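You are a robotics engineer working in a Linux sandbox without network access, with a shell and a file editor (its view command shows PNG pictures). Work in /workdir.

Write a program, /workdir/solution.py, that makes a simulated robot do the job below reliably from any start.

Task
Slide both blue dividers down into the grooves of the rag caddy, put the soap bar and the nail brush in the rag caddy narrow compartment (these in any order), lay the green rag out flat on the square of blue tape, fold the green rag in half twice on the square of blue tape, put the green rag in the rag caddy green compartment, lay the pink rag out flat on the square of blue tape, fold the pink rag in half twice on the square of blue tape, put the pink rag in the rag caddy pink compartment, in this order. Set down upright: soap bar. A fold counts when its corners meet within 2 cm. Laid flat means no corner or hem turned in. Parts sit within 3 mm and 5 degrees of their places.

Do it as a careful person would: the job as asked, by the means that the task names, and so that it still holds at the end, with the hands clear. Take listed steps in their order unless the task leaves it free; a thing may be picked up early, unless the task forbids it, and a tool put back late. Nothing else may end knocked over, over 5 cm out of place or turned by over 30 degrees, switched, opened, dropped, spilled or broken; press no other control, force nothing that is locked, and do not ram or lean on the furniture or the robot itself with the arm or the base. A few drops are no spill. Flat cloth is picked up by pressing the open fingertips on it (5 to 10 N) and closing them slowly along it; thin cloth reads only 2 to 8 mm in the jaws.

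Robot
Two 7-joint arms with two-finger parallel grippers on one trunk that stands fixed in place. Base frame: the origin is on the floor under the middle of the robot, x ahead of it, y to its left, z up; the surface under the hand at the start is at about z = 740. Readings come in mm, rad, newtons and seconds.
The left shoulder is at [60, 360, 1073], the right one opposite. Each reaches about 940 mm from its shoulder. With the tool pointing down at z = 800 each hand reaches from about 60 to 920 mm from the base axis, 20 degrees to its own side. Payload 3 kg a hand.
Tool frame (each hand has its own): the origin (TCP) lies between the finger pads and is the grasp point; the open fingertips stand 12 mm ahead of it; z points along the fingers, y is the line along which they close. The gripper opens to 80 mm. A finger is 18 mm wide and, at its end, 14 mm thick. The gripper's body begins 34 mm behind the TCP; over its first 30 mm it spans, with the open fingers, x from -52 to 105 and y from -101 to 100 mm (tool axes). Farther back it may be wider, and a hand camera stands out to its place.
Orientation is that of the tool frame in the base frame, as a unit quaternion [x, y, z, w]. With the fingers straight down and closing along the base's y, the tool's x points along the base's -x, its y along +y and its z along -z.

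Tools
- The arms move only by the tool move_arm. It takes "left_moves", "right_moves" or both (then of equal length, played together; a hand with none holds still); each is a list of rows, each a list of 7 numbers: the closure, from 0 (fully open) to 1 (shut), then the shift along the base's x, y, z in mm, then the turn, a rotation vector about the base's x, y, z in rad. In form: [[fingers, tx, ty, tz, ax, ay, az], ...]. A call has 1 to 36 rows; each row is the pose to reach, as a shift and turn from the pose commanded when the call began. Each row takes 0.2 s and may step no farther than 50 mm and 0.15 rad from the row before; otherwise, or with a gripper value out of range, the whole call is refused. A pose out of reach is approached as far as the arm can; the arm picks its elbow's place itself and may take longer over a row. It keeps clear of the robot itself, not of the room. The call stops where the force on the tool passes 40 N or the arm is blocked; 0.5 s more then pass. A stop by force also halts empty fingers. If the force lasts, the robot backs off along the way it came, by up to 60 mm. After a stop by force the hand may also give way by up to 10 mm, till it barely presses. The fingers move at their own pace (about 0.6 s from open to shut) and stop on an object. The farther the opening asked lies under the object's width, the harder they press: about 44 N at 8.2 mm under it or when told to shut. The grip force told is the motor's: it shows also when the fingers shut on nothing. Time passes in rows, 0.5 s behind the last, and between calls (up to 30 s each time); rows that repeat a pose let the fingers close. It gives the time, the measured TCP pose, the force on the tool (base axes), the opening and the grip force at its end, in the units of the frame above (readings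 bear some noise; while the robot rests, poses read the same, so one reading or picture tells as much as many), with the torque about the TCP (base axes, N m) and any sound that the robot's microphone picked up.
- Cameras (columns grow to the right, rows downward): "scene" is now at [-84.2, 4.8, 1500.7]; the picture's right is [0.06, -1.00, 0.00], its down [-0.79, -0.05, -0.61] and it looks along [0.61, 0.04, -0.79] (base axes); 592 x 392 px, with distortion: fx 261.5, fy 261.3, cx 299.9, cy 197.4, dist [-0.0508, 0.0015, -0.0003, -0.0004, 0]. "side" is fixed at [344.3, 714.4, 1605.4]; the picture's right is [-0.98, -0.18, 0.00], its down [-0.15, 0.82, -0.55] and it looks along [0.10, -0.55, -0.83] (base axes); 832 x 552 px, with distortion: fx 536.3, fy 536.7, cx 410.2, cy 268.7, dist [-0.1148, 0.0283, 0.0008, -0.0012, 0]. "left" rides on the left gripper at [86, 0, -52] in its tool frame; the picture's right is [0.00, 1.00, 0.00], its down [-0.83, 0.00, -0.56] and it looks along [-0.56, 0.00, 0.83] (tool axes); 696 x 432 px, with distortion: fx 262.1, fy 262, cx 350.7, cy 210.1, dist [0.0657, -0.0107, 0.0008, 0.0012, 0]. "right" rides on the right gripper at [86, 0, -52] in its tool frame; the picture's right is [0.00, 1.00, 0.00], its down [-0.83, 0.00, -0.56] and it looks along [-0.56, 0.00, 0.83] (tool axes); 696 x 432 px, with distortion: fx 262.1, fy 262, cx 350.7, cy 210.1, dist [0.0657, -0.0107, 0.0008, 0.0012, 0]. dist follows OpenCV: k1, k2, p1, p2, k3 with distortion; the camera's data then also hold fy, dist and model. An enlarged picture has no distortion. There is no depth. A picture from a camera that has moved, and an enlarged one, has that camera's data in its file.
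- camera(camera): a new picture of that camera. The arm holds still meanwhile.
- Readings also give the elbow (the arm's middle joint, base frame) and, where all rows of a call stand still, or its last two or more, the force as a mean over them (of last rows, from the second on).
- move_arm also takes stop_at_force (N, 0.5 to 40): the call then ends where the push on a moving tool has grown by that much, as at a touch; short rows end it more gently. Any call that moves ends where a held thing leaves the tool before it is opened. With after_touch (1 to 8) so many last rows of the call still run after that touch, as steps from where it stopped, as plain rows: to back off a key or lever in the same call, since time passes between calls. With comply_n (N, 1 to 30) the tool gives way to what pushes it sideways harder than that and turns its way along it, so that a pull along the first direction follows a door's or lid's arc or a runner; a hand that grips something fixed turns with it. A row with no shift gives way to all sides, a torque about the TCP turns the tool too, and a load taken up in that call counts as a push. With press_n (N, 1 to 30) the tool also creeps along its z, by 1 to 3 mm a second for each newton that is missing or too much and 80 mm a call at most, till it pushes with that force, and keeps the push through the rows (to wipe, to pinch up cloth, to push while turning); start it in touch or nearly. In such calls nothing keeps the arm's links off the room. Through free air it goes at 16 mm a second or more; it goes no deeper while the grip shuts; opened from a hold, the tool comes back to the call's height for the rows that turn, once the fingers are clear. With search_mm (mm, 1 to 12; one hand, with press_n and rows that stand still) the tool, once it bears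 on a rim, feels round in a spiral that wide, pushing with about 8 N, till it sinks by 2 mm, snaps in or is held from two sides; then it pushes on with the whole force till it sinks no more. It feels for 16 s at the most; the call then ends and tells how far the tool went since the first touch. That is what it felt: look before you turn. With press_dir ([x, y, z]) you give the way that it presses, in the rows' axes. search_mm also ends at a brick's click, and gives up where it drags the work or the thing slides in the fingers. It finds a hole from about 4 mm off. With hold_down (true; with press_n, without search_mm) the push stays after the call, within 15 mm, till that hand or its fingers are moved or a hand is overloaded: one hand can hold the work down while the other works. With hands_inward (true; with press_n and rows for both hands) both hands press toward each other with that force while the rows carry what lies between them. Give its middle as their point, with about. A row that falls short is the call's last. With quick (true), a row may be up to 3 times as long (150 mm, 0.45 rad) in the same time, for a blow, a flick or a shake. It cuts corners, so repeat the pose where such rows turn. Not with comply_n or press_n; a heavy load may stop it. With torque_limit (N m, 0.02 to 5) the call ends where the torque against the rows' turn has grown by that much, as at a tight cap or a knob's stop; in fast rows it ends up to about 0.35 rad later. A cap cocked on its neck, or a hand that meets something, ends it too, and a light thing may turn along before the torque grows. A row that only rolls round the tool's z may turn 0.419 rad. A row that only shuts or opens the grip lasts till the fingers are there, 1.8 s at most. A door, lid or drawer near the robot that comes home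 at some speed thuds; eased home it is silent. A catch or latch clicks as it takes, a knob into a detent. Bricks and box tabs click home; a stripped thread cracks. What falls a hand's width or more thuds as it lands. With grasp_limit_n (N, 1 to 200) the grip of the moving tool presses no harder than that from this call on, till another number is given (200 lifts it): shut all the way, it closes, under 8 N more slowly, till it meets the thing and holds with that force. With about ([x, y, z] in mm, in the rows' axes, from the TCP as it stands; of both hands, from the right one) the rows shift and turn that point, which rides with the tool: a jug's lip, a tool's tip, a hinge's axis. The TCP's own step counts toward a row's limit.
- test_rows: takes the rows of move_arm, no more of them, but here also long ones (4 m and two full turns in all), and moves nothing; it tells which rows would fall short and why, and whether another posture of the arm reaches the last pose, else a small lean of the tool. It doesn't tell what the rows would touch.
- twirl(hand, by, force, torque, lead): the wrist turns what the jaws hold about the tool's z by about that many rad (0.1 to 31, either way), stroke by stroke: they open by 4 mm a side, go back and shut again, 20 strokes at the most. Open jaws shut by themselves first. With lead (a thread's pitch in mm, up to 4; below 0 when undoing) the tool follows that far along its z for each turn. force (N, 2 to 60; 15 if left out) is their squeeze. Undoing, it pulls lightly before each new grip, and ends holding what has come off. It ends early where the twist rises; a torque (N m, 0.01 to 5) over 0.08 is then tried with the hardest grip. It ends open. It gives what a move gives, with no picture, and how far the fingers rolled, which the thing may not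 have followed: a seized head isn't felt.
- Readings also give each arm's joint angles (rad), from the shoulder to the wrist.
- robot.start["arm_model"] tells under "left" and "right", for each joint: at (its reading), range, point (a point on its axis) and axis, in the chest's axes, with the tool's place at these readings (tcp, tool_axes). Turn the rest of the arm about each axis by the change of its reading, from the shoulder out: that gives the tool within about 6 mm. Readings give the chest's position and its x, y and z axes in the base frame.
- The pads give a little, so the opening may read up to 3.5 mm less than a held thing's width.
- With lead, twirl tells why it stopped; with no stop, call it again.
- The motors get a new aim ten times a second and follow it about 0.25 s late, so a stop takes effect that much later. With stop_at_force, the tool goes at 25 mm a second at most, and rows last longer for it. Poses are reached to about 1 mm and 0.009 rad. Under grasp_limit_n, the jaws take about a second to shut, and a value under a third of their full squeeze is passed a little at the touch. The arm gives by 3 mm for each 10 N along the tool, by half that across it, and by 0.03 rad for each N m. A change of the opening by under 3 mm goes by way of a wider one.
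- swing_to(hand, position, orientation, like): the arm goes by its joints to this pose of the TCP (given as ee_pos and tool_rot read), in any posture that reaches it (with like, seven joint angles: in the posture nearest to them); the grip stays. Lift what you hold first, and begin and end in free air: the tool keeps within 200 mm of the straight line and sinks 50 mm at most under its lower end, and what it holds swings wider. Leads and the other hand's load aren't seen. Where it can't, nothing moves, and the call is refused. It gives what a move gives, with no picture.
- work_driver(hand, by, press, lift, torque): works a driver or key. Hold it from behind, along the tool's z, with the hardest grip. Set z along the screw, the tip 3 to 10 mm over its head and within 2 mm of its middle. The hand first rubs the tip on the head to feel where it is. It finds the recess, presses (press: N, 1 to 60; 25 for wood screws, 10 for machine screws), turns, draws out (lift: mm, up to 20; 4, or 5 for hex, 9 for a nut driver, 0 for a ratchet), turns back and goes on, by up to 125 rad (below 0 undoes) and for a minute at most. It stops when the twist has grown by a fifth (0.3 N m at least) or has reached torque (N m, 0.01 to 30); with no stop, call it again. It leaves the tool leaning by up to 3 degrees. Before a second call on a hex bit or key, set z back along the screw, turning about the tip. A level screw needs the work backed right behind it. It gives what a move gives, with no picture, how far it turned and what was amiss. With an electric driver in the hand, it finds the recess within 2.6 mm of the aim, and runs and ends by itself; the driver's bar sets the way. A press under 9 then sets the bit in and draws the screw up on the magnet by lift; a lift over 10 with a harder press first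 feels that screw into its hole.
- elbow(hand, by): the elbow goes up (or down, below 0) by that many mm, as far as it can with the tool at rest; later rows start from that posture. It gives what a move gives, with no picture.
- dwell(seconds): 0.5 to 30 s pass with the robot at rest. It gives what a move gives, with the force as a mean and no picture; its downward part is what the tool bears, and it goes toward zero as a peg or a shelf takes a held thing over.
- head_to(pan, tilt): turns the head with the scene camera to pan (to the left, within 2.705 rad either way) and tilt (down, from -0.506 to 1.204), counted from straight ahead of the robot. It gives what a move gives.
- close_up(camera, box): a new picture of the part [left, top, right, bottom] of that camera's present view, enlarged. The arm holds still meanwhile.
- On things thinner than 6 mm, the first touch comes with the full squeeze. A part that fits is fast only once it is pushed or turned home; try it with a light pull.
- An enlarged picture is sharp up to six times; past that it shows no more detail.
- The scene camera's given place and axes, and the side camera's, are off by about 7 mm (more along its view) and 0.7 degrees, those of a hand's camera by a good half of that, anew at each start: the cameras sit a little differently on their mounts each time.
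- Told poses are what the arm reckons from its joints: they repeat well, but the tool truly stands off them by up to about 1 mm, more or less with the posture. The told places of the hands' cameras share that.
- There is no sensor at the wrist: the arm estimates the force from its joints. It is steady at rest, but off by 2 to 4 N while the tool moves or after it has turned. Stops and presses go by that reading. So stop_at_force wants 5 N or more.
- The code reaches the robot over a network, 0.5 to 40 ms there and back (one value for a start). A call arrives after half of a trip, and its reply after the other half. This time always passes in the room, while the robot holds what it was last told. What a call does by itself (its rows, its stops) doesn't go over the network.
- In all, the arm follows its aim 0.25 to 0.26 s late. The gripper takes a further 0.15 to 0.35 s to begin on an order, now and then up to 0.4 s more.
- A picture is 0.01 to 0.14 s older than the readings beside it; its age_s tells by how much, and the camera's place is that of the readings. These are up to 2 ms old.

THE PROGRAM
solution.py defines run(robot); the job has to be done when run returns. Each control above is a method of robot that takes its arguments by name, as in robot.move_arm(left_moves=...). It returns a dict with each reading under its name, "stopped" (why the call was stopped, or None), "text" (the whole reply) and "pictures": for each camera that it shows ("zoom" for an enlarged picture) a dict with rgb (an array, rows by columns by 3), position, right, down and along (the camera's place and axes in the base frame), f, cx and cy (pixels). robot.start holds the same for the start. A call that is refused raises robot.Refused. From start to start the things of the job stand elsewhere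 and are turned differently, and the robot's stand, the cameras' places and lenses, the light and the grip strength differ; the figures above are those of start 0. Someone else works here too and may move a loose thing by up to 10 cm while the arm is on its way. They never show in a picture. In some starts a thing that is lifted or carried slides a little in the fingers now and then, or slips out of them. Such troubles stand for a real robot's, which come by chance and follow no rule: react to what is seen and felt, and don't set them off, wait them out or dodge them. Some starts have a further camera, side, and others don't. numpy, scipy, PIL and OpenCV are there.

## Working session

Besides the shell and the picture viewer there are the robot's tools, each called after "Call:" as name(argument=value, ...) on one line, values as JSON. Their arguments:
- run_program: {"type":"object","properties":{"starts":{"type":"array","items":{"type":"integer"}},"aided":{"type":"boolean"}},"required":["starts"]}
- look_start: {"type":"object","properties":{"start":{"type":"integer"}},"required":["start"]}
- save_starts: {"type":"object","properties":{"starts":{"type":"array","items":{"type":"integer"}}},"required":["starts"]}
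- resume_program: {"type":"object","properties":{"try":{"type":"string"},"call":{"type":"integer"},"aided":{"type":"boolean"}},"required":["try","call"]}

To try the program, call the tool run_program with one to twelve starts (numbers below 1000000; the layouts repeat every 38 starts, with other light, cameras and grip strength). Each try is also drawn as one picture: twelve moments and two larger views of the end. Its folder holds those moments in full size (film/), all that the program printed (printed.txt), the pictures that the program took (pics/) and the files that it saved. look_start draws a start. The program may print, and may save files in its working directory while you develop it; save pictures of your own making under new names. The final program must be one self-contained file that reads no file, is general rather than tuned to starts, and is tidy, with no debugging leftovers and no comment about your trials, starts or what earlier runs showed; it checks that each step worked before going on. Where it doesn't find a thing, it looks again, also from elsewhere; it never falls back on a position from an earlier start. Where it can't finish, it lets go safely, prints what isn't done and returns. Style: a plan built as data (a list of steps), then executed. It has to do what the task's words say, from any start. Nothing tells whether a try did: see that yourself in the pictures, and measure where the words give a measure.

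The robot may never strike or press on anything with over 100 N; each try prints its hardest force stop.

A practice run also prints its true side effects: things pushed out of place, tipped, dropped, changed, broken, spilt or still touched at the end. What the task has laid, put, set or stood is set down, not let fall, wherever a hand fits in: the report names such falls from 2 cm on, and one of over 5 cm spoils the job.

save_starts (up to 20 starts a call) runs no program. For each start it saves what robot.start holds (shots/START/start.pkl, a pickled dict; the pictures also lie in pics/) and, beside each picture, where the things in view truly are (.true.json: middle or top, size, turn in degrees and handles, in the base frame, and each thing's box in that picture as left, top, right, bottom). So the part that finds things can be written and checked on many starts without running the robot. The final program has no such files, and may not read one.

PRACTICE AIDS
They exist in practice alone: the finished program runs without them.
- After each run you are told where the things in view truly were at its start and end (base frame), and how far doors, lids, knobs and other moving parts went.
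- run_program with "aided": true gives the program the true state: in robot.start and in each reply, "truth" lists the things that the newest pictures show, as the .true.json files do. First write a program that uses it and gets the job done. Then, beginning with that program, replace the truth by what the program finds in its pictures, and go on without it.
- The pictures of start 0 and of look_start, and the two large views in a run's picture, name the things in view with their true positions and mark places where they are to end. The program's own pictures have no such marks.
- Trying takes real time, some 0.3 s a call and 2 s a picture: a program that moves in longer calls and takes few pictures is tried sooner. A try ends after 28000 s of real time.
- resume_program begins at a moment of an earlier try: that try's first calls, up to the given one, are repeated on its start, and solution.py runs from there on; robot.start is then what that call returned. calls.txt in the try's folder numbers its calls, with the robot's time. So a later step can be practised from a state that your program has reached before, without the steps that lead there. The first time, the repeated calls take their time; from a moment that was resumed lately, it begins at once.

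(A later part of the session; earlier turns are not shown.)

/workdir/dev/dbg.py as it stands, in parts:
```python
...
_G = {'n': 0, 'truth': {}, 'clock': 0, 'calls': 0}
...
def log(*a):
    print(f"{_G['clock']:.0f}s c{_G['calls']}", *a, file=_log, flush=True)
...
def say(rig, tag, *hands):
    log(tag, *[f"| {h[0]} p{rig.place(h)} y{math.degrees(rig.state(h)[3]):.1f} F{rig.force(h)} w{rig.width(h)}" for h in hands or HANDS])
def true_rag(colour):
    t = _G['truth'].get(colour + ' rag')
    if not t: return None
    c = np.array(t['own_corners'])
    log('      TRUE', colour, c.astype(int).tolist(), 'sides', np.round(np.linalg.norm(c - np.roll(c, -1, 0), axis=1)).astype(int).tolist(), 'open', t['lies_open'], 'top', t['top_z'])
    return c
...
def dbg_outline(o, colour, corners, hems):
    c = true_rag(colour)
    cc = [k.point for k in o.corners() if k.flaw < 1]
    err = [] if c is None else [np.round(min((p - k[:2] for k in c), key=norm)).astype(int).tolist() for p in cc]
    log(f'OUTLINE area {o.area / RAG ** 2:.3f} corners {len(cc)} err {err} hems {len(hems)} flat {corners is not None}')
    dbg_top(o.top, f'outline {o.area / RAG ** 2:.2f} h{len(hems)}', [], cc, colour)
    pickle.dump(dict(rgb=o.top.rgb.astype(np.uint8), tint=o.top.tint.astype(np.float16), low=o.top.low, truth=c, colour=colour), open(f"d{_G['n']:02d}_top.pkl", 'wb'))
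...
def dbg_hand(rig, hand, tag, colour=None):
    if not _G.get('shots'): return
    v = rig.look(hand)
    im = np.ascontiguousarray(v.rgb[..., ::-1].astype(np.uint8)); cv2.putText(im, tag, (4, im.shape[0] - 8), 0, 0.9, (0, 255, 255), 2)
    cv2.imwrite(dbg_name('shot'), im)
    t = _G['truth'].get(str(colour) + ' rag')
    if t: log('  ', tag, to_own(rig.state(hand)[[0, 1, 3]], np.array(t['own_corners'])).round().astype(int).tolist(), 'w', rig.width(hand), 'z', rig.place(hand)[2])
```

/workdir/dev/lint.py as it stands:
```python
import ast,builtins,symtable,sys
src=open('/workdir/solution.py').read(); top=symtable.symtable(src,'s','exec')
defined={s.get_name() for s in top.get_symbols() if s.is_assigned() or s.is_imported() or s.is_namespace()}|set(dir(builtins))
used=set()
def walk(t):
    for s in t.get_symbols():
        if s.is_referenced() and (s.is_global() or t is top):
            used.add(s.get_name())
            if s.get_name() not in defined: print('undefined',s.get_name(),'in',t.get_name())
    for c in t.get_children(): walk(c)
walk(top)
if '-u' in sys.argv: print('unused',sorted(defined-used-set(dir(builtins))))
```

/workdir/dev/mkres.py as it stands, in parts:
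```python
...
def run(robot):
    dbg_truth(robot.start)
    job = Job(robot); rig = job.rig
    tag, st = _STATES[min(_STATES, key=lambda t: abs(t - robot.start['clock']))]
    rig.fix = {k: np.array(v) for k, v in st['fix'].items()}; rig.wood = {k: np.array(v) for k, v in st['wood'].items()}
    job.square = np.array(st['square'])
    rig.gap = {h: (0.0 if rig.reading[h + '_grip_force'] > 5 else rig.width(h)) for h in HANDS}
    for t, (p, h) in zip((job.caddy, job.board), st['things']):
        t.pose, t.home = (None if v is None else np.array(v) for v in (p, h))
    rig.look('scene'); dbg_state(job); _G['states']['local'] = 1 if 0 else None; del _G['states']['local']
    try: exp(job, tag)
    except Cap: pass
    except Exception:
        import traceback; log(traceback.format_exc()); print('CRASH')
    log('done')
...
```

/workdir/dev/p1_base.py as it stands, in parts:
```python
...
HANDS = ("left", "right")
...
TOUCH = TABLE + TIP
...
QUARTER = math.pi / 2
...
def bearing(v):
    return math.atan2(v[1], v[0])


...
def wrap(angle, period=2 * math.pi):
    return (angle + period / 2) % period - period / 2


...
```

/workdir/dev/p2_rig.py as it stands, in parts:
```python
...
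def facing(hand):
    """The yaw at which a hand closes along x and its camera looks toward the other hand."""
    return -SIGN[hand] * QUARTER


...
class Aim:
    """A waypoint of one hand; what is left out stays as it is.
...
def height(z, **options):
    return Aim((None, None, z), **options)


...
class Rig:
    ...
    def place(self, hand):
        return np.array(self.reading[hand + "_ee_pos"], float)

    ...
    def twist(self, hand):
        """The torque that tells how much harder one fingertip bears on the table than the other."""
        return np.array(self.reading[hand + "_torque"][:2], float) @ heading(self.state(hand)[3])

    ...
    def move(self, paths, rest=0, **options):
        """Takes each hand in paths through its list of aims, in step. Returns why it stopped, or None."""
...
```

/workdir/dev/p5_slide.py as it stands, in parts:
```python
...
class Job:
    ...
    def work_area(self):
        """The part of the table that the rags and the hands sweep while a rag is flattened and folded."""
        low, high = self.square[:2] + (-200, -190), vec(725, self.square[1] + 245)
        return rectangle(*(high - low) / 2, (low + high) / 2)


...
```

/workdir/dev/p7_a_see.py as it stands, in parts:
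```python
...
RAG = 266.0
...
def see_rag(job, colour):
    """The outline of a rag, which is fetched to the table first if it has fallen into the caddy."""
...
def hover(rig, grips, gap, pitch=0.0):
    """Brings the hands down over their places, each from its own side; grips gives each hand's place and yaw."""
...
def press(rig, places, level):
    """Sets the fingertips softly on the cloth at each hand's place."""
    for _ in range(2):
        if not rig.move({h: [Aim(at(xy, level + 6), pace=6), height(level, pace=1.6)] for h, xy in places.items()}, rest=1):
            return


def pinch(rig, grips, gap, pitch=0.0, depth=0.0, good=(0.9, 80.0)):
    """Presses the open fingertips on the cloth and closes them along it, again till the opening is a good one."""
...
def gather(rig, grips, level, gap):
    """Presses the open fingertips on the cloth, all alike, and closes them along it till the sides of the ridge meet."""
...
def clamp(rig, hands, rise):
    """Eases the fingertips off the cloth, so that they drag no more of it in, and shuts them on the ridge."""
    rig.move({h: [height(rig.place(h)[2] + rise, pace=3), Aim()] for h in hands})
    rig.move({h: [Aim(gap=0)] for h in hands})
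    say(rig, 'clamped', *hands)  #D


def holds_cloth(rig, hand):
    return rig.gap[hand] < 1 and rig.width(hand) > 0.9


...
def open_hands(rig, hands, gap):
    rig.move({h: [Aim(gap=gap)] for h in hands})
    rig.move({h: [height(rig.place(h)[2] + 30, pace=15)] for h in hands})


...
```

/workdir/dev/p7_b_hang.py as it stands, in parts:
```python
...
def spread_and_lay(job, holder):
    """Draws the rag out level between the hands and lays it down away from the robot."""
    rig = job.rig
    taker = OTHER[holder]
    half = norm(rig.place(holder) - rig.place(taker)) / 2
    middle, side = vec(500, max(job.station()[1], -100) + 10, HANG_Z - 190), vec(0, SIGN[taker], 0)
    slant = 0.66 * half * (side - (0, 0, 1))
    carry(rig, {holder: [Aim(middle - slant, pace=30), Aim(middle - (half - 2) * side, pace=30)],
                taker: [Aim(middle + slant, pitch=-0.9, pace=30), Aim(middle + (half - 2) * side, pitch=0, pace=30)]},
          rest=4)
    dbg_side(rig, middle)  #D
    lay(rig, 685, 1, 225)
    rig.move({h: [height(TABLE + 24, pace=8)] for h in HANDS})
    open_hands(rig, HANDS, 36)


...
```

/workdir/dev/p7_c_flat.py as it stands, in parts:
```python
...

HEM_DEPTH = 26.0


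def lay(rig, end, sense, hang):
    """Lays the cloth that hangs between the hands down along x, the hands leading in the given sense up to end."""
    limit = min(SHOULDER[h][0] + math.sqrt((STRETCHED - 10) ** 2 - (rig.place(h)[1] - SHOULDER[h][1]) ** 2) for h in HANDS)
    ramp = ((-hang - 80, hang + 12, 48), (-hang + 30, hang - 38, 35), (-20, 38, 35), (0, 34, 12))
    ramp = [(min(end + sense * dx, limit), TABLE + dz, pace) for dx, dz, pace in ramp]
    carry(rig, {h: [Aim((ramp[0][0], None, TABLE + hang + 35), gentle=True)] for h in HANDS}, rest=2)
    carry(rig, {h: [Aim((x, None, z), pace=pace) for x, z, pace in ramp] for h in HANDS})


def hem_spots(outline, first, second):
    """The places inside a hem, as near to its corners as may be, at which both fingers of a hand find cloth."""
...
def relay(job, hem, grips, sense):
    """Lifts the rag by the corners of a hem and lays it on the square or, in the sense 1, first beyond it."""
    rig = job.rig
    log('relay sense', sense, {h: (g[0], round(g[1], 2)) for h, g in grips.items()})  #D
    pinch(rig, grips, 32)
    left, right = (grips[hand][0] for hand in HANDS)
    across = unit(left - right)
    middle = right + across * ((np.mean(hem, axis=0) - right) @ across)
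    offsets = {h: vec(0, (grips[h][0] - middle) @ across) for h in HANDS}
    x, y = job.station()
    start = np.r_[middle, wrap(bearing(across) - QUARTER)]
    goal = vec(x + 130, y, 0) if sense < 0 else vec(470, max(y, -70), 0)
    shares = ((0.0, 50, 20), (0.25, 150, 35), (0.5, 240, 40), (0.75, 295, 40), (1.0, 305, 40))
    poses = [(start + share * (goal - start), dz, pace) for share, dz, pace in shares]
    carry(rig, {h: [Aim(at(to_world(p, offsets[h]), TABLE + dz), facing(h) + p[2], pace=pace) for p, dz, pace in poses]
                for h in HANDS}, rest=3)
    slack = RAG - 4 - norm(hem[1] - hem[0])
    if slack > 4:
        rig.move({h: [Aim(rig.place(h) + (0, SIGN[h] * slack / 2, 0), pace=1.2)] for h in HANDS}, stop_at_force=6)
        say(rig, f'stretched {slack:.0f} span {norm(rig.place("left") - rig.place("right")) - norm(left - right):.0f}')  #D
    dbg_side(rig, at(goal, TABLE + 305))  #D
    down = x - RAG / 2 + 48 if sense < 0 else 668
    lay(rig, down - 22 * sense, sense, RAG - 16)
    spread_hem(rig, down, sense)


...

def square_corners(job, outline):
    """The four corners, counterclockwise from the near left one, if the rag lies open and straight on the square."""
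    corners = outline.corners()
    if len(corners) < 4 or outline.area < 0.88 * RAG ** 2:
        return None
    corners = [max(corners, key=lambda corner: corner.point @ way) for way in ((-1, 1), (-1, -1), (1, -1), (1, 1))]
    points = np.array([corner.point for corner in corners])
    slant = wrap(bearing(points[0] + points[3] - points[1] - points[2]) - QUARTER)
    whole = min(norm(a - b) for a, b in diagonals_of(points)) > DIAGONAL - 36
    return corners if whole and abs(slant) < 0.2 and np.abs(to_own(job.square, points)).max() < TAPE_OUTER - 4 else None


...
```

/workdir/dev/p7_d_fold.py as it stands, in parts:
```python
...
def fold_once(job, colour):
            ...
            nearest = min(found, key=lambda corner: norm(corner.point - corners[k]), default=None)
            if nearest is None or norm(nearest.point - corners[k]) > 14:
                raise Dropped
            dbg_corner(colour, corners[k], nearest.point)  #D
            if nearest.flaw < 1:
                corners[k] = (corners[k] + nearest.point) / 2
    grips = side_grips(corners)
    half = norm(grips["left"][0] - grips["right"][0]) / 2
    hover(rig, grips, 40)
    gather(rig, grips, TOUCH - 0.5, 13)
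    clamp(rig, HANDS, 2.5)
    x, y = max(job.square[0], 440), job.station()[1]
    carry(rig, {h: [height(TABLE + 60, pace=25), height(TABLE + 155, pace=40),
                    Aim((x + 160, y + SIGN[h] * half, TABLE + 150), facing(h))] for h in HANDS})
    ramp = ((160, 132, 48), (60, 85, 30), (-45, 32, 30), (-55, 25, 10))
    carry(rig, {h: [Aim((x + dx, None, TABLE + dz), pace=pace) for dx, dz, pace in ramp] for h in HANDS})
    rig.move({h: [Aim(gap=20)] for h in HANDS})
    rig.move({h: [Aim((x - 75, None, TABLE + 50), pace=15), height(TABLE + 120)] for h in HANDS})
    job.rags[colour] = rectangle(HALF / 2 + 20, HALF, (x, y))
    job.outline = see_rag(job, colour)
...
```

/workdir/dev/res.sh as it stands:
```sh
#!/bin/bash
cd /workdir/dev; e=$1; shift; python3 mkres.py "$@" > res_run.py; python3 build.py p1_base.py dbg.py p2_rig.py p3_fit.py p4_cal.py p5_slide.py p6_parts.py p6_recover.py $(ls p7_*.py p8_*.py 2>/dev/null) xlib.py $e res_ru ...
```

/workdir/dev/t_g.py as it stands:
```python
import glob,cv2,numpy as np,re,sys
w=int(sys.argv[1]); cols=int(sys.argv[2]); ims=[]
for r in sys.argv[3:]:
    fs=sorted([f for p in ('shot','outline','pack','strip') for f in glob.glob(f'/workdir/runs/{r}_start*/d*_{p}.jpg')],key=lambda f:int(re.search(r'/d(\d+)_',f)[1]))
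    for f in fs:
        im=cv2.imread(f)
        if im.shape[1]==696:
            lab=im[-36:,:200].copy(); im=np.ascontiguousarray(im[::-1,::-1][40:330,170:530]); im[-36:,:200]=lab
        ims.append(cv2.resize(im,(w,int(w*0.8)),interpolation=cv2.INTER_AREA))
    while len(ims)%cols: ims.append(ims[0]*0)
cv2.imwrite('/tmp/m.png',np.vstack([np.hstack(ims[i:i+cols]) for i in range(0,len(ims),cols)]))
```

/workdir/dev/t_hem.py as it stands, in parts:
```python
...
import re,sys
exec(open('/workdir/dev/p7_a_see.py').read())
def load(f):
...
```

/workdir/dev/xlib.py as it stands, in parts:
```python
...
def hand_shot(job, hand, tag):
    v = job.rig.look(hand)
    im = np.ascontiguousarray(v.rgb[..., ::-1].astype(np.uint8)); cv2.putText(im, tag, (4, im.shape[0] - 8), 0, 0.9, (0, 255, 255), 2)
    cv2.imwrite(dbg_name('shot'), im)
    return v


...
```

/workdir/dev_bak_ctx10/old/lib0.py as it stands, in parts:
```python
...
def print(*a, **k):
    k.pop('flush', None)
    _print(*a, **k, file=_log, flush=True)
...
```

View /tmp/m.png

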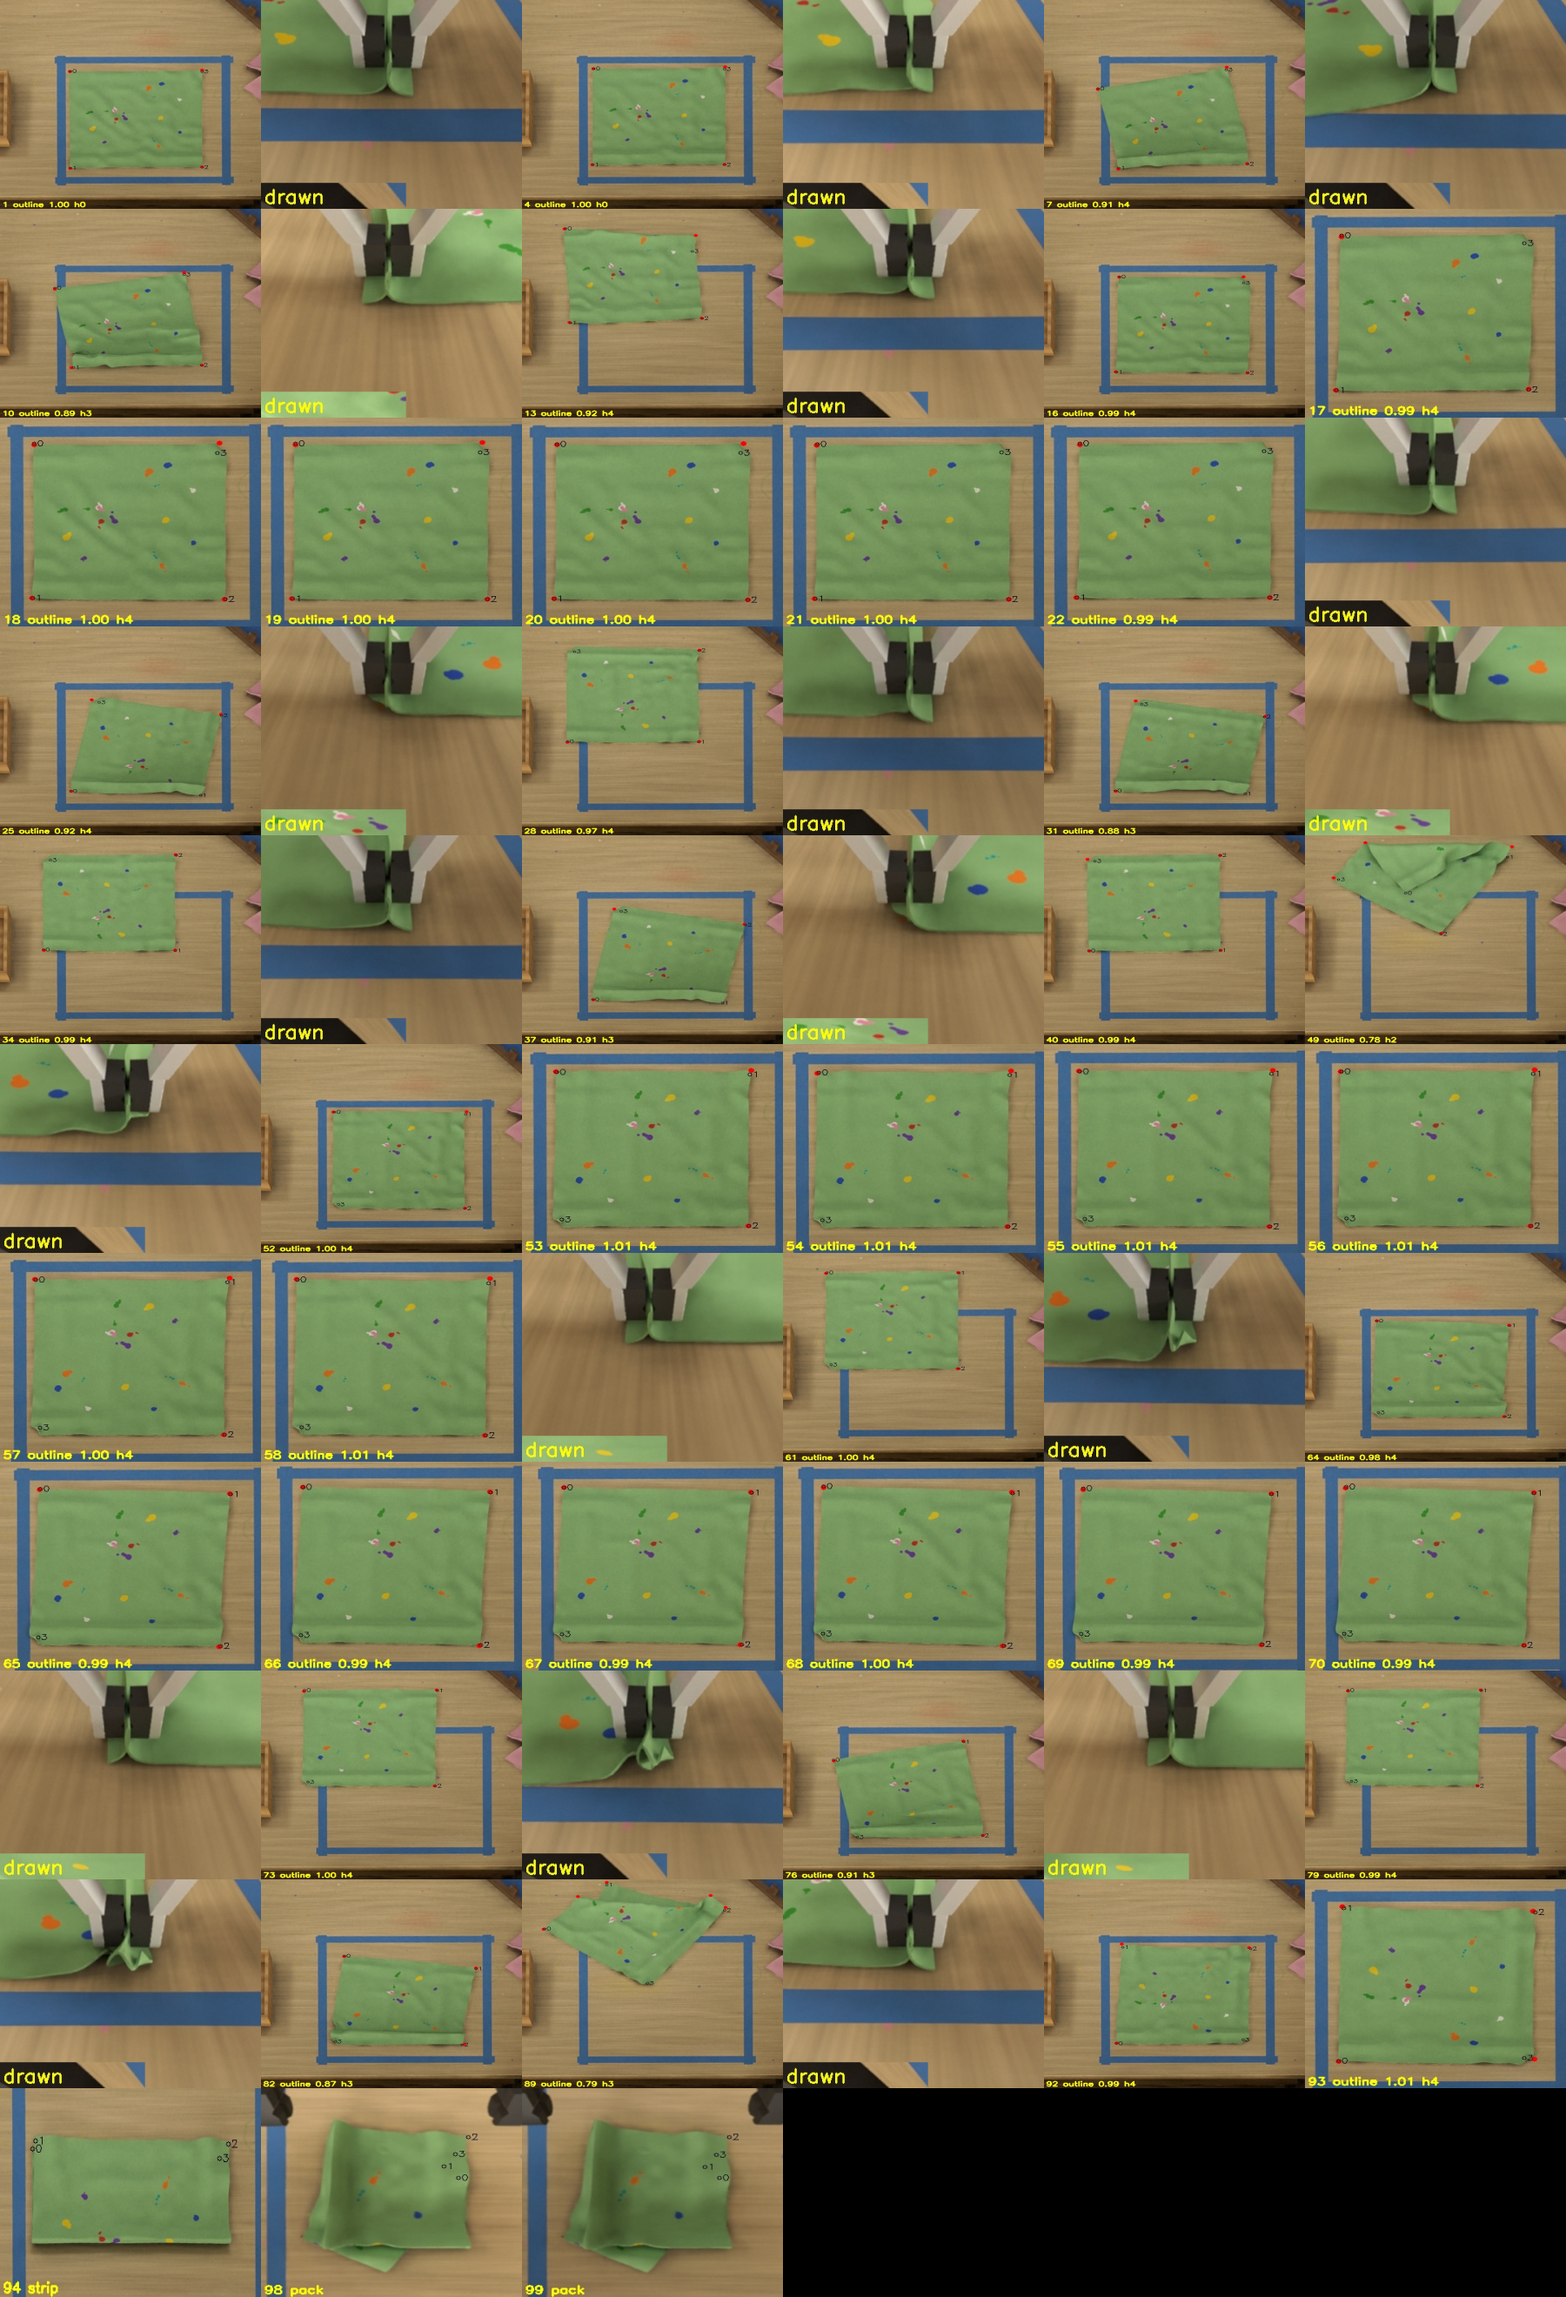

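```bash
cd /workdir/dev
cat > x2.py <<'EOF'
def spread_hem(rig, down, sense):
    rig.move({h: [Aim((down - 34 * sense, None, TOUCH + 8), pace=6), Aim((down, None, None), pace=7)] for h in HANDS})
    press(rig, {h: rig.place(h)[:2] for h in HANDS}, TOUCH)
    def both(tag):
        say(rig, tag); log('  twist', [round(rig.twist(h), 2) for h in HANDS])
        for h in HANDS: hand_shot(_G['job'], h, tag)
        true_rag('green')
    both('pressed')
    rig.move({h: [Aim((down + 16 * sense, None, None), gap=32, rows=4)] for h in HANDS}, rest=1)
    both('opened')
    rig.move({h: [Aim((down + 23 * sense, None, None), pace=4)] for h in HANDS}, rest=1)
    rig.move({h: [height(rig.place(h)[2] + 30, pace=15)] for h in HANDS})
    both('lifted')


def exp(job, tag):
    colour = 'green'; _G['job'] = job; _G['cap'] = 313 + 125
    for sense in (-1, -1, -1):
        job.rags[colour] = job.work_area(); outline = see_rag(job, colour); true_rag(colour)
        if outline.area < 0.95 * RAG ** 2: break
        corners = [max(outline.corners(), key=lambda corner: corner.point @ way) for way in ((-1, 1), (-1, -1), (1, -1), (1, 1))]
        first, second = (corners[0], corners[1]) if sense < 0 else (corners[2], corners[3])
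        slant = wrap(bearing(sense * (second.point - first.point)) - QUARTER)
        grips = {h: (xy, facing(h) + slant) for h, xy in zip(HANDS, hem_spots(outline, first, second)[::-sense])}
        relay(job, (first.point, second.point), grips, sense)
EOF
sed -i 's/    except Exception:$/    except Cap: pass\n    except Exception:/' mkres.py; grep -n "Cap" mkres.py; ./res.sh x2.py 036:2:158; tail -8 res_run.py
```

```text
21:    except Cap: pass
3245 lines
        t.pose, t.home = (None if v is None else np.array(v) for v in (p, h))
    rig.look('scene'); dbg_state(job); _G['states']['local'] = 1 if 0 else None; del _G['states']['local']
    try: exp(job, tag)
    except Cap: pass
    except Exception:
        import traceback; log(traceback.format_exc()); print('CRASH')
    log('done')
```

Call:
resume_program(try="036_start2", call=158, aided=true)

```text
start 2: the program ran to its end; ended at 378 s after 46 calls; force stops 3, the hardest at 40 N; side effects: none; picture: runs/103_start2/film.png
truly, at the start (base frame, mm): rag caddy middle [420.0, 228.0, 760.0], turned 179.0 degrees; divider middle [660.0, -221.0, 769.0], turned 40.0 degrees; divider middle [631.0, -188.0, 769.0], turned 40.0 degrees; soap bar middle [747.0, -119.0, 764.0], turned 130.0 degrees; rag caddy narrow compartment top [417.0, 54.0, 746.0], turned 179.0 degrees; nail brush middle [796.0, -77.0, 764.0], turned 130.0 degrees; green rag middle [353.0, -435.0, 758.0], its own corners [[291.0, -530.0, 741.0], [336.0, -447.0, 741.0], [355.0, -308.0, 741.0], [341.0, -489.0, 771.0]], 27% lying open; square of blue tape top [440.0, -140.0, 740.0], turned -90.0 degrees; rag caddy green compartment top [422.0, 337.0, 746.0], turned 179.0 degrees; pink rag middle [575.0, -434.0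, 759.0], its own corners [[623.0, -445.0, 741.0], [584.0, -342.0, 750.0], [528.0, -341.0, 741.0], [549.0, -554.0, 741.0]], 34% lying open; rag caddy pink compartment top [419.0, 163.0, 746.0], turned 179.0 degrees; divider board middle [695.0, -163.0, 750.0], turned 40.0 degrees
truly, at the end (base frame, mm): rag caddy middle [459.0, 327.0, 760.0], turned 179.0 degrees; divider middle [799.0, -360.0, 769.0], turned 41.0 degrees; divider middle [771.0, -327.0, 769.0], turned 41.0 degrees; soap bar middle [887.0, -258.0, 764.0], turned 131.0 degrees; rag caddy narrow compartment top [457.0, 154.0, 746.0], turned 179.0 degrees; nail brush middle [935.0, -216.0, 764.0], turned 131.0 degrees; green rag middle [423.0, -105.0, 743.0], its own corners [[526.0, 49.0, 742.0], [303.0, 4.0, 741.0], [316.0, -257.0, 741.0], [575.0, -209.0, 746.0]], 93% lying open; square of blue tape top [440.0, -140.0, 740.0], turned -90.0 degrees; rag caddy green compartment top [460.0, 436.0, 746.0], turned 179.0 degrees; pink rag middle [575.0, -434.0, 759.0], its own corners [[623.0, -445.0, 741.0], [584.0, -342.0, 750.0], [528.0, -341.0, 741.0], [549.0, -554.0, 741.0]], 34% lying open; rag caddy pink compartment top [458.0, 263.0, 746.0], turned 179.0 degrees
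```

```bash
cd /workdir/runs; for r in 103; do grep -vE "TEXT|corner err|strays" ${r}_*/log.txt | cut -c1-170; done; cd ../dev; python3 t_g.py 280 6 103
```

```text
0s c2       TRUE green [[574, 9, 742], [307, 9, 741], [309, -256, 741], [573, -256, 746]] sides [267, 265, 264, 265] open 1.0 top 746.0
0s c2 relay sense -1 {'left': (array([332.9,  -7.9]), -1.56), 'right': (array([ 335.9, -238.9]), 1.58)}
321s c4 pressed | l p[332.7  -8.3 754.2] y-89.2 F[ 0.5 -2.1  6. ] w31.5 | r p[ 336.3 -239.   754.2] y90.6 F[ 3.2  0.6 -0.1] w31.7
323s c5    STOP in row 1 (right hand): the force on the tool passed its limit at 40
323s c6 pinched | l p[332.4  -8.1 754.4] y-89.2 F[ 0.5 -0.5  2.2] w2.9 | r p[ 336.8 -238.7  754. ] y90.6 F[ 1.2 -1.2  4.1] w2.9
337s c12 pressed | l p[364.9 -10.  754.3] y-90.2 F[ 1.5 -0.9  2.4] w2.9 | r p[ 365.2 -240.4  754.3] y90.1 F[ 1.5 -0.7  2.1] w2.9
337s c12   twist [np.float64(-0.06), np.float64(0.09)]
337s c14       TRUE green [[589, 5, 742], [352, 7, 741], [351, -257, 741], [586, -260, 747]] sides [237, 264, 235, 265] open 0.92 top 760.0
339s c15 opened | l p[350.1  -9.4 754. ] y-90.0 F[0.8 0.8 5.7] w31.7 | r p[ 349.5 -241.3  754.1] y90.2 F[3.  0.9 2. ] w31.4
339s c15   twist [np.float64(0.07), np.float64(0.19)]
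339s c17       TRUE green [[588, 6, 742], [323, 8, 741], [322, -258, 740], [586, -259, 747]] sides [265, 266, 264, 265] open 1.0 top 747.0
339s c18    STOP in row 2 (right hand): the force on the tool passed its limit at 40
340s c19 lifted | l p[350.4  -9.4 783.8] y-90.0 F[0.2 0.4 1.1] w31.9 | r p[ 349.9 -240.9  784. ] y90.0 F[ 2.6  1.2 -1.5] w31.5
340s c19   twist [np.float64(0.11), np.float64(0.2)]
340s c21       TRUE green [[588, 6, 742], [323, 7, 741], [322, -258, 741], [586, -259, 747]] sides [265, 265, 264, 265] open 1.0 top 747.0
348s c25       TRUE green [[588, 6, 742], [323, 7, 741], [322, -258, 741], [586, -259, 747]] sides [265, 265, 264, 265] open 1.0 top 747.0
348s c25 relay sense -1 {'left': (array([349. ,  -9.4]), -1.58), 'right': (array([ 349. , -240.7]), 1.56)}
354s c27 pressed | l p[348.8 -10.8 754.3] y-90.5 F[0.6 0.  5.6] w31.9 | r p[ 348.9 -241.5  754. ] y89.5 F[1.5 0.5 2.9] w31.5
355s c28    STOP in row 1 (right hand): the force on the tool passed its limit at 40
356s c29 pinched | l p[348.6 -10.9 754.5] y-90.6 F[ 0.4 -0.2  1.2] w2.5 | r p[ 348.3 -241.   754.1] y89.5 F[ 0.9 -1.8 -1.2] w2.9
370s c35 pressed | l p[365.9 -10.2 755.3] y-90.1 F[-1.4  1.7  9.3] w2.5 | r p[ 365.1 -240.7  754. ] y90.0 F[ 1.8 -2.1  3. ] w2.9
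370s c35   twist [np.float64(-0.06), np.float64(0.08)]
370s c37       TRUE green [[570, 24, 742], [353, 7, 743], [351, -258, 741], [585, -239, 746]] sides [218, 265, 235, 263] open 0.87 top 762.0
371s c38 opened | l p[349.6 -10.7 755.3] y-90.0 F[1.4 0.6 7.9] w31.7 | r p[ 349.7 -240.3  753.9] y90.0 F[4.7 0.8 5.2] w31.5
371s c38   twist [np.float64(0.02), np.float64(0.23)]
371s c40       TRUE green [[534, 47, 742], [321, 6, 742], [323, -258, 741], [582, -211, 747]] sides [217, 264, 263, 262] open 0.91 top 760.0
373s c42 lifted | l p[340.3  -9.  781.7] y-90.0 F[ 0.7 -2.5  0.4] w32.1 | r p[ 341.3 -241.3  782.1] y90.0 F[-0.4 -0.7 -1.3] w31.7
373s c42   twist [np.float64(-0.03), np.float64(-0.15)]
373s c44       TRUE green [[526, 49, 742], [303, 4, 741], [316, -257, 741], [575, -209, 746]] sides [227, 261, 263, 263] open 0.93 top 765.0
378s c46       TRUE green [[526, 49, 742], [303, 4, 741], [316, -257, 741], [575, -209, 746]] sides [227, 261, 263, 263] open 0.93 top 765.0
378s c46 done
```

View /tmp/m.png

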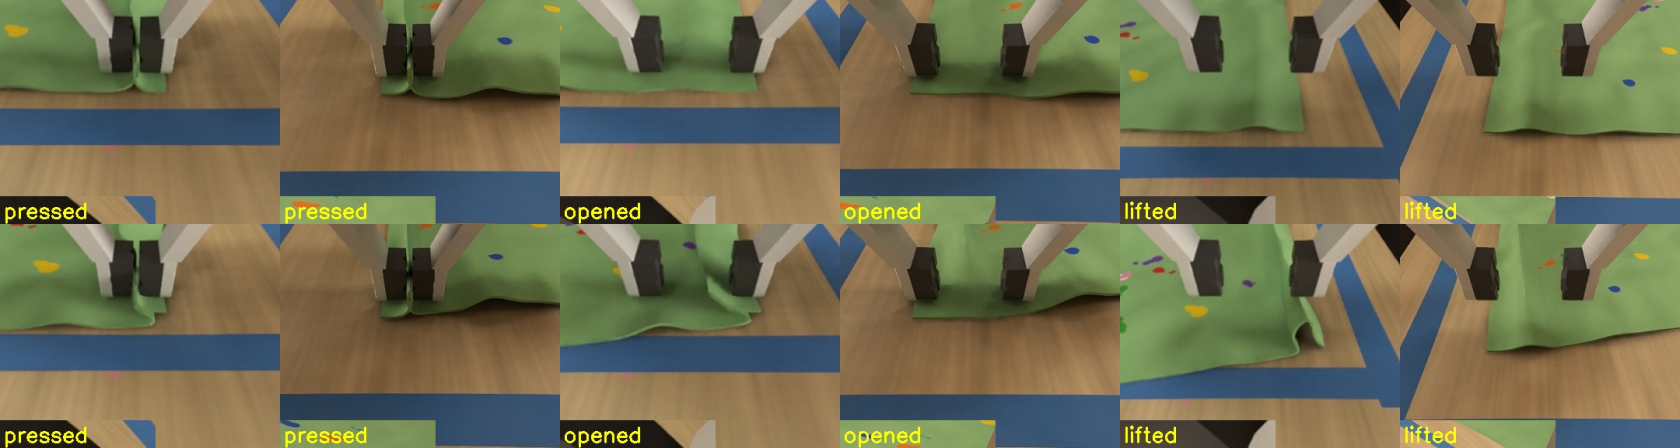

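```bash
cd /workdir/dev; python3 - <<'EOF'
s=open('p7_c_flat.py').read()
s=s.replace("HEM_DEPTH = 26.0","HEM_DEPTH = 39.0")
s=s.replace("def lay(rig, end, sense, hang):","def lay(rig, end, sense, hang, last):")
s=s.replace("(-20, 38, 35), (0, 34, 12))","(-20, last + 4, 35), (0, last, 12))")
s=s.replace("    pinch(rig, grips, 32)\n","    pinch_ridge(rig, grips)\n")
old=s[s.index("    down = x - RAG / 2 + 48"):s.index("def square_corners")]
new='''    down = x - RAG / 2 + 60 if sense < 0 else 668
    lay(rig, down - 44 * sense, sense, RAG - HEM_DEPTH + 10, 48)
    spread_hem(rig, down, sense)


def spread_hem(rig, down, sense):
    """Sets the held hem's flap down backward, so that it is not tucked under, draws the rag taut and opens the pinch out."""
    ramp = ((-58, 17), (-14, 16), (0, 5))
    dbg_hand(rig, 'left', 'laid')  #D
    rig.move({h: [Aim((down + dx * sense, None, TOUCH + dz), pace=7) for dx, dz in ramp] for h in HANDS})
    dbg_hand(rig, 'left', 'drawn'); dbg_hand(rig, 'right', 'drawn')  #D
    press(rig, {h: rig.place(h)[:2] for h in HANDS}, TOUCH - 0.5)
    say(rig, 'down'); dbg_hand(rig, 'left', 'pressed')  #D
    rig.move({h: [Aim((down + 18 * sense, None, None), gap=36, rows=4), Aim((down + 22 * sense, None, None), pace=4)]
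              for h in HANDS}, rest=1)
    dbg_hand(rig, 'left', 'opened')  #D
    open_hands(rig, HANDS, 36)


'''
s=s.replace(old,new)
open('p7_c_flat.py','w').write(s)
s=open('p7_b_hang.py').read()
s=s.replace("lay(rig, 685, 1, 225)","lay(rig, 685, 1, 225, 34)")
open('p7_b_hang.py','w').write(s)
s=open('p7_a_see.py').read()
s=s.replace('''def holds_cloth(rig, hand):''','''def pinch_ridge(rig, grips):
    """Takes flat cloth by a low, even ridge."""
    for retry in range(3):
        hover(rig, grips, 40)
        gather(rig, grips, TOUCH - 0.5 - retry, 13)
        clamp(rig, HANDS, 2.5)
        if all(holds_cloth(rig, hand) for hand in HANDS):
            return
        press(rig, {h: xy for h, (xy, _) in grips.items()}, TOUCH)
        open_hands(rig, HANDS, 40)
    raise Dropped


def holds_cloth(rig, hand):''')
open('p7_a_see.py','w').write(s)
s=open('p7_d_fold.py').read()
s=s.replace('''    hover(rig, grips, 40)
    gather(rig, grips, TOUCH - 0.5, 13)
    clamp(rig, HANDS, 2.5)
''','''    pinch_ridge(rig, grips)
''')
open('p7_d_fold.py','w').write(s)
EOF
cat > x2.py <<'EOF'
def exp(job, tag):
    colour = 'green'; _G['shots'] = 1; _G['cap'] = 313 + 135
    for sense in (-1, -1, -1, 0):
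        job.rags[colour] = job.work_area(); outline = see_rag(job, colour); dbg_outline(outline, colour, None, [])
        if outline.area < 0.95 * RAG ** 2 or not sense: break
        corners = [max(outline.corners(), key=lambda corner: corner.point @ way) for way in ((-1, 1), (-1, -1), (1, -1), (1, 1))]
        first, second = (corners[0], corners[1]) if sense < 0 else (corners[2], corners[3])
        slant = wrap(bearing(sense * (second.point - first.point)) - QUARTER)
        grips = {h: (xy, facing(h) + slant) for h, xy in zip(HANDS, hem_spots(outline, first, second)[::-sense])}
        relay(job, (first.point, second.point), grips, sense)
EOF
./res.sh x2.py 036:2:158; python3 lint.py
```

```text
3245 lines
```

Call:
resume_program(try="036_start2", call=158, aided=true)

```text
start 2: the program ran to its end; ended at 355 s after 27 calls; force stops 2, the hardest at 40 N; side effects: none; picture: runs/104_start2/film.png
truly, at the start (base frame, mm): rag caddy middle [420.0, 228.0, 760.0], turned 179.0 degrees; divider middle [660.0, -221.0, 769.0], turned 40.0 degrees; divider middle [631.0, -188.0, 769.0], turned 40.0 degrees; soap bar middle [747.0, -119.0, 764.0], turned 130.0 degrees; rag caddy narrow compartment top [417.0, 54.0, 746.0], turned 179.0 degrees; nail brush middle [796.0, -77.0, 764.0], turned 130.0 degrees; green rag middle [353.0, -435.0, 758.0], its own corners [[291.0, -530.0, 741.0], [336.0, -447.0, 741.0], [355.0, -308.0, 741.0], [341.0, -489.0, 771.0]], 27% lying open; square of blue tape top [440.0, -140.0, 740.0], turned -90.0 degrees; rag caddy green compartment top [422.0, 337.0, 746.0], turned 179.0 degrees; pink rag middle [575.0, -434.0, 759.0], its own corners [[623.0, -445.0, 741.0], [584.0, -342.0, 750.0],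 [528.0, -341.0, 741.0], [549.0, -554.0, 741.0]], 34% lying open; rag caddy pink compartment top [419.0, 163.0, 746.0], turned 179.0 degrees; divider board middle [695.0, -163.0, 750.0], turned 40.0 degrees
truly, at the end (base frame, mm): rag caddy middle [459.0, 327.0, 760.0], turned 179.0 degrees; divider middle [799.0, -360.0, 769.0], turned 41.0 degrees; divider middle [771.0, -327.0, 769.0], turned 41.0 degrees; soap bar middle [887.0, -258.0, 764.0], turned 131.0 degrees; rag caddy narrow compartment top [457.0, 154.0, 746.0], turned 179.0 degrees; nail brush middle [935.0, -216.0, 764.0], turned 131.0 degrees; green rag middle [456.0, -124.0, 743.0], its own corners [[584.0, 10.0, 742.0], [321.0, -6.0, 741.0], [346.0, -237.0, 741.0], [585.0, -255.0, 746.0]], 90% lying open; square of blue tape top [440.0, -140.0, 740.0], turned -90.0 degrees; rag caddy green compartment top [460.0, 436.0, 746.0], turned 179.0 degrees; pink rag middle [575.0, -434.0, 759.0], its own corners [[623.0, -445.0, 741.0], [584.0, -342.0, 750.0], [528.0, -341.0, 741.0], [549.0, -554.0, 741.0]], 34% lying open; rag caddy pink compartment top [458.0, 263.0, 746.0], turned 179.0 degrees
```

```bash
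cd /workdir/runs; for r in 104; do grep -E "TRUE|down|STOP|Error|clamped" ${r}_*/log.txt | cut -c1-170; done; cd ../dev; python3 t_g.py 280 6 104
```

```text
0s c2       TRUE green [[574, 9, 742], [307, 9, 741], [309, -256, 741], [573, -256, 746]] sides [267, 265, 264, 265] open 1.0 top 746.0
321s c4    STOP in row 8 (right hand): the force on the tool passed its limit at 40
323s c5    STOP in row 6 (right hand): the force on the tool passed its limit at 40
329s c9 clamped | l p[346.5  -8.4 756.4] y-89.0 F[ 2.6 -0.2  0. ] w2.3 | r p[ 350.6 -238.3  756.4] y90.6 F[ 2.2 -0.7 -0.7] w2.3
344s c18 down | l p[376.8 -10.1 755.9] y-90.0 F[-1.1  2.4 10.1] w2.3 | r p[ 377.  -240.8  755.8] y90.3 F[-1.8 -3.2 17.3] w2.3
355s c27       TRUE green [[584, 10, 742], [321, -6, 741], [346, -237, 741], [585, -255, 746]] sides [263, 232, 240, 265] open 0.9 top 763.0
```

View /tmp/m.png

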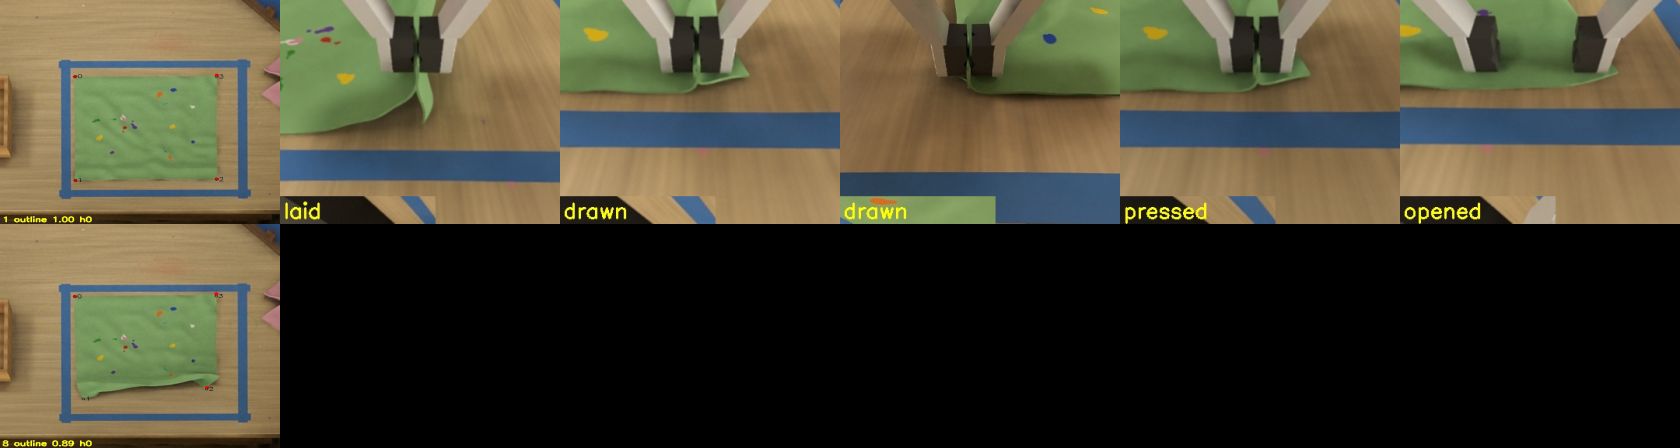

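```bash
cd /workdir/dev; grep -n -A8 "def station\|def work_area" p*.py | cut -c1-170; python3 - <<'EOF'
import glob,re
for f in sorted(glob.glob('/workdir/runs/043_start*/log.txt'))+glob.glob('/workdir/runs/10[0-4]_*/log.txt'):
    arms={int(l.split()[0]):l for l in open(f.replace('log.txt','arms.txt'))}
    for l in open(f):
        m=re.match(r'\d+s c(\d+)\s+STOP.*right hand.*limit at 40',l)
        if m and int(m[1]) in arms:
            a=arms[int(m[1])]; r=re.search(r' r \[(.*?)\] e\[.*?\] s(\S+) q\[(.*?)\]',a)
            p=eval('['+r[1]+']'); print(f[14:26],m[1],p,round(((p[0]-60)**2+(p[1]+360)**2)**.5),r[2],r[3])
EOF
```

```text
p5_slide.py:75:    def station(self):
p5_slide.py-76-        """Where on the square a rag is laid: off its middle, away from the right shoulder and the other rag."""
p5_slide.py-77-        return self.square[:2] + (np.clip(450 - self.square[0], 0, 22), 14)
p5_slide.py-78-
p5_slide.py:79:    def work_area(self):
p5_slide.py-80-        """The part of the table that the rags and the hands sweep while a rag is flattened and folded."""
p5_slide.py-81-        low, high = self.square[:2] + (-200, -190), vec(725, self.square[1] + 245)
p5_slide.py-82-        return rectangle(*(high - low) / 2, (low + high) / 2)
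p5_slide.py-83-
p5_slide.py-84-
p5_slide.py-85-def find_square(job):
p5_slide.py-86-    """Finds the tape, and learns from it how the cameras sit."""
p5_slide.py-87-    rig = job.rig
043_start40/ 527 [343, -242, 756] 307 -16 0.39, 0.3, -0.15, 2.9, -0.61, -0.08, -0.71
043_start48/ 214 [336, -140, 754] 353 4 0.5, 0.35, 0.03, 2.77, -0.61, 0.02, -0.44
043_start48/ 248 [298, -142, 754] 323 -4 0.57, 0.33, -0.04, 2.82, -0.9, -0.01, -0.14
043_start50/ 532 [662, -143, 754] 640 94 -0.2, 0.89, 0.57, 1.78, -0.72, 0.69, -0.79
104_start2/l 4 [349, -239, 755] 313 2 0.4, 0.3, 0.02, 2.92, 0.09, -0.07, -1.25
104_start2/l 5 [350, -238, 755] 315 2 0.4, 0.3, 0.02, 2.91, 0.08, -0.07, -1.25
102_start2/l 5 [336, -239, 754] 301 2 0.4, 0.3, 0.02, 2.95, 0.05, -0.11, -1.21
102_start2/l 41 [344, -239, 754] 309 -17 0.38, 0.31, -0.15, 2.88, -0.72, -0.07, -0.68
102_start2/l 49 [365, -237, 754] 329 -6 0.3, 0.32, -0.06, 2.84, -0.58, -0.03, -0.75
102_start2/l 51 [366, -237, 754] 330 -7 0.3, 0.32, -0.06, 2.84, -0.58, -0.03, -0.75
102_start2/l 111 [335, -245, 755] 298 -25 0.43, 0.31, -0.23, 2.9, -0.83, -0.09, -0.54
102_start2/l 403 [329, -231, 754] 298 -25 0.48, 0.31, -0.23, 2.9, -0.78, -0.1, -0.53
102_start2/l 409 [328, -231, 755] 297 -21 0.44, 0.31, -0.2, 2.9, -0.81, -0.09, -0.51
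102_start2/l 430 [326, -229, 754] 297 -28 0.5, 0.32, -0.25, 2.89, -0.9, -0.1, -0.42
102_start2/l 574 [348, -244, 754] 310 -13 0.37, 0.31, -0.12, 2.9, -0.52, -0.07, -0.8
102_start2/l 575 [348, -243, 755] 311 -13 0.37, 0.3, -0.12, 2.9, -0.52, -0.06, -0.79
101_start2/l 37 [388, -241, 754] 349 9 0.12, 0.34, 0.08, 2.78, -0.64, 0.04, -0.74
103_start2/l 5 [337, -239, 754] 302 1 0.41, 0.3, 0.01, 2.95, 0.04, -0.1, -1.2
103_start2/l 18 [350, -241, 754] 313 4 0.39, 0.3, 0.04, 2.92, 0.14, -0.08, -1.29
103_start2/l 28 [348, -241, 754] 312 -14 0.35, 0.31, -0.12, 2.88, -0.65, -0.06, -0.68
```

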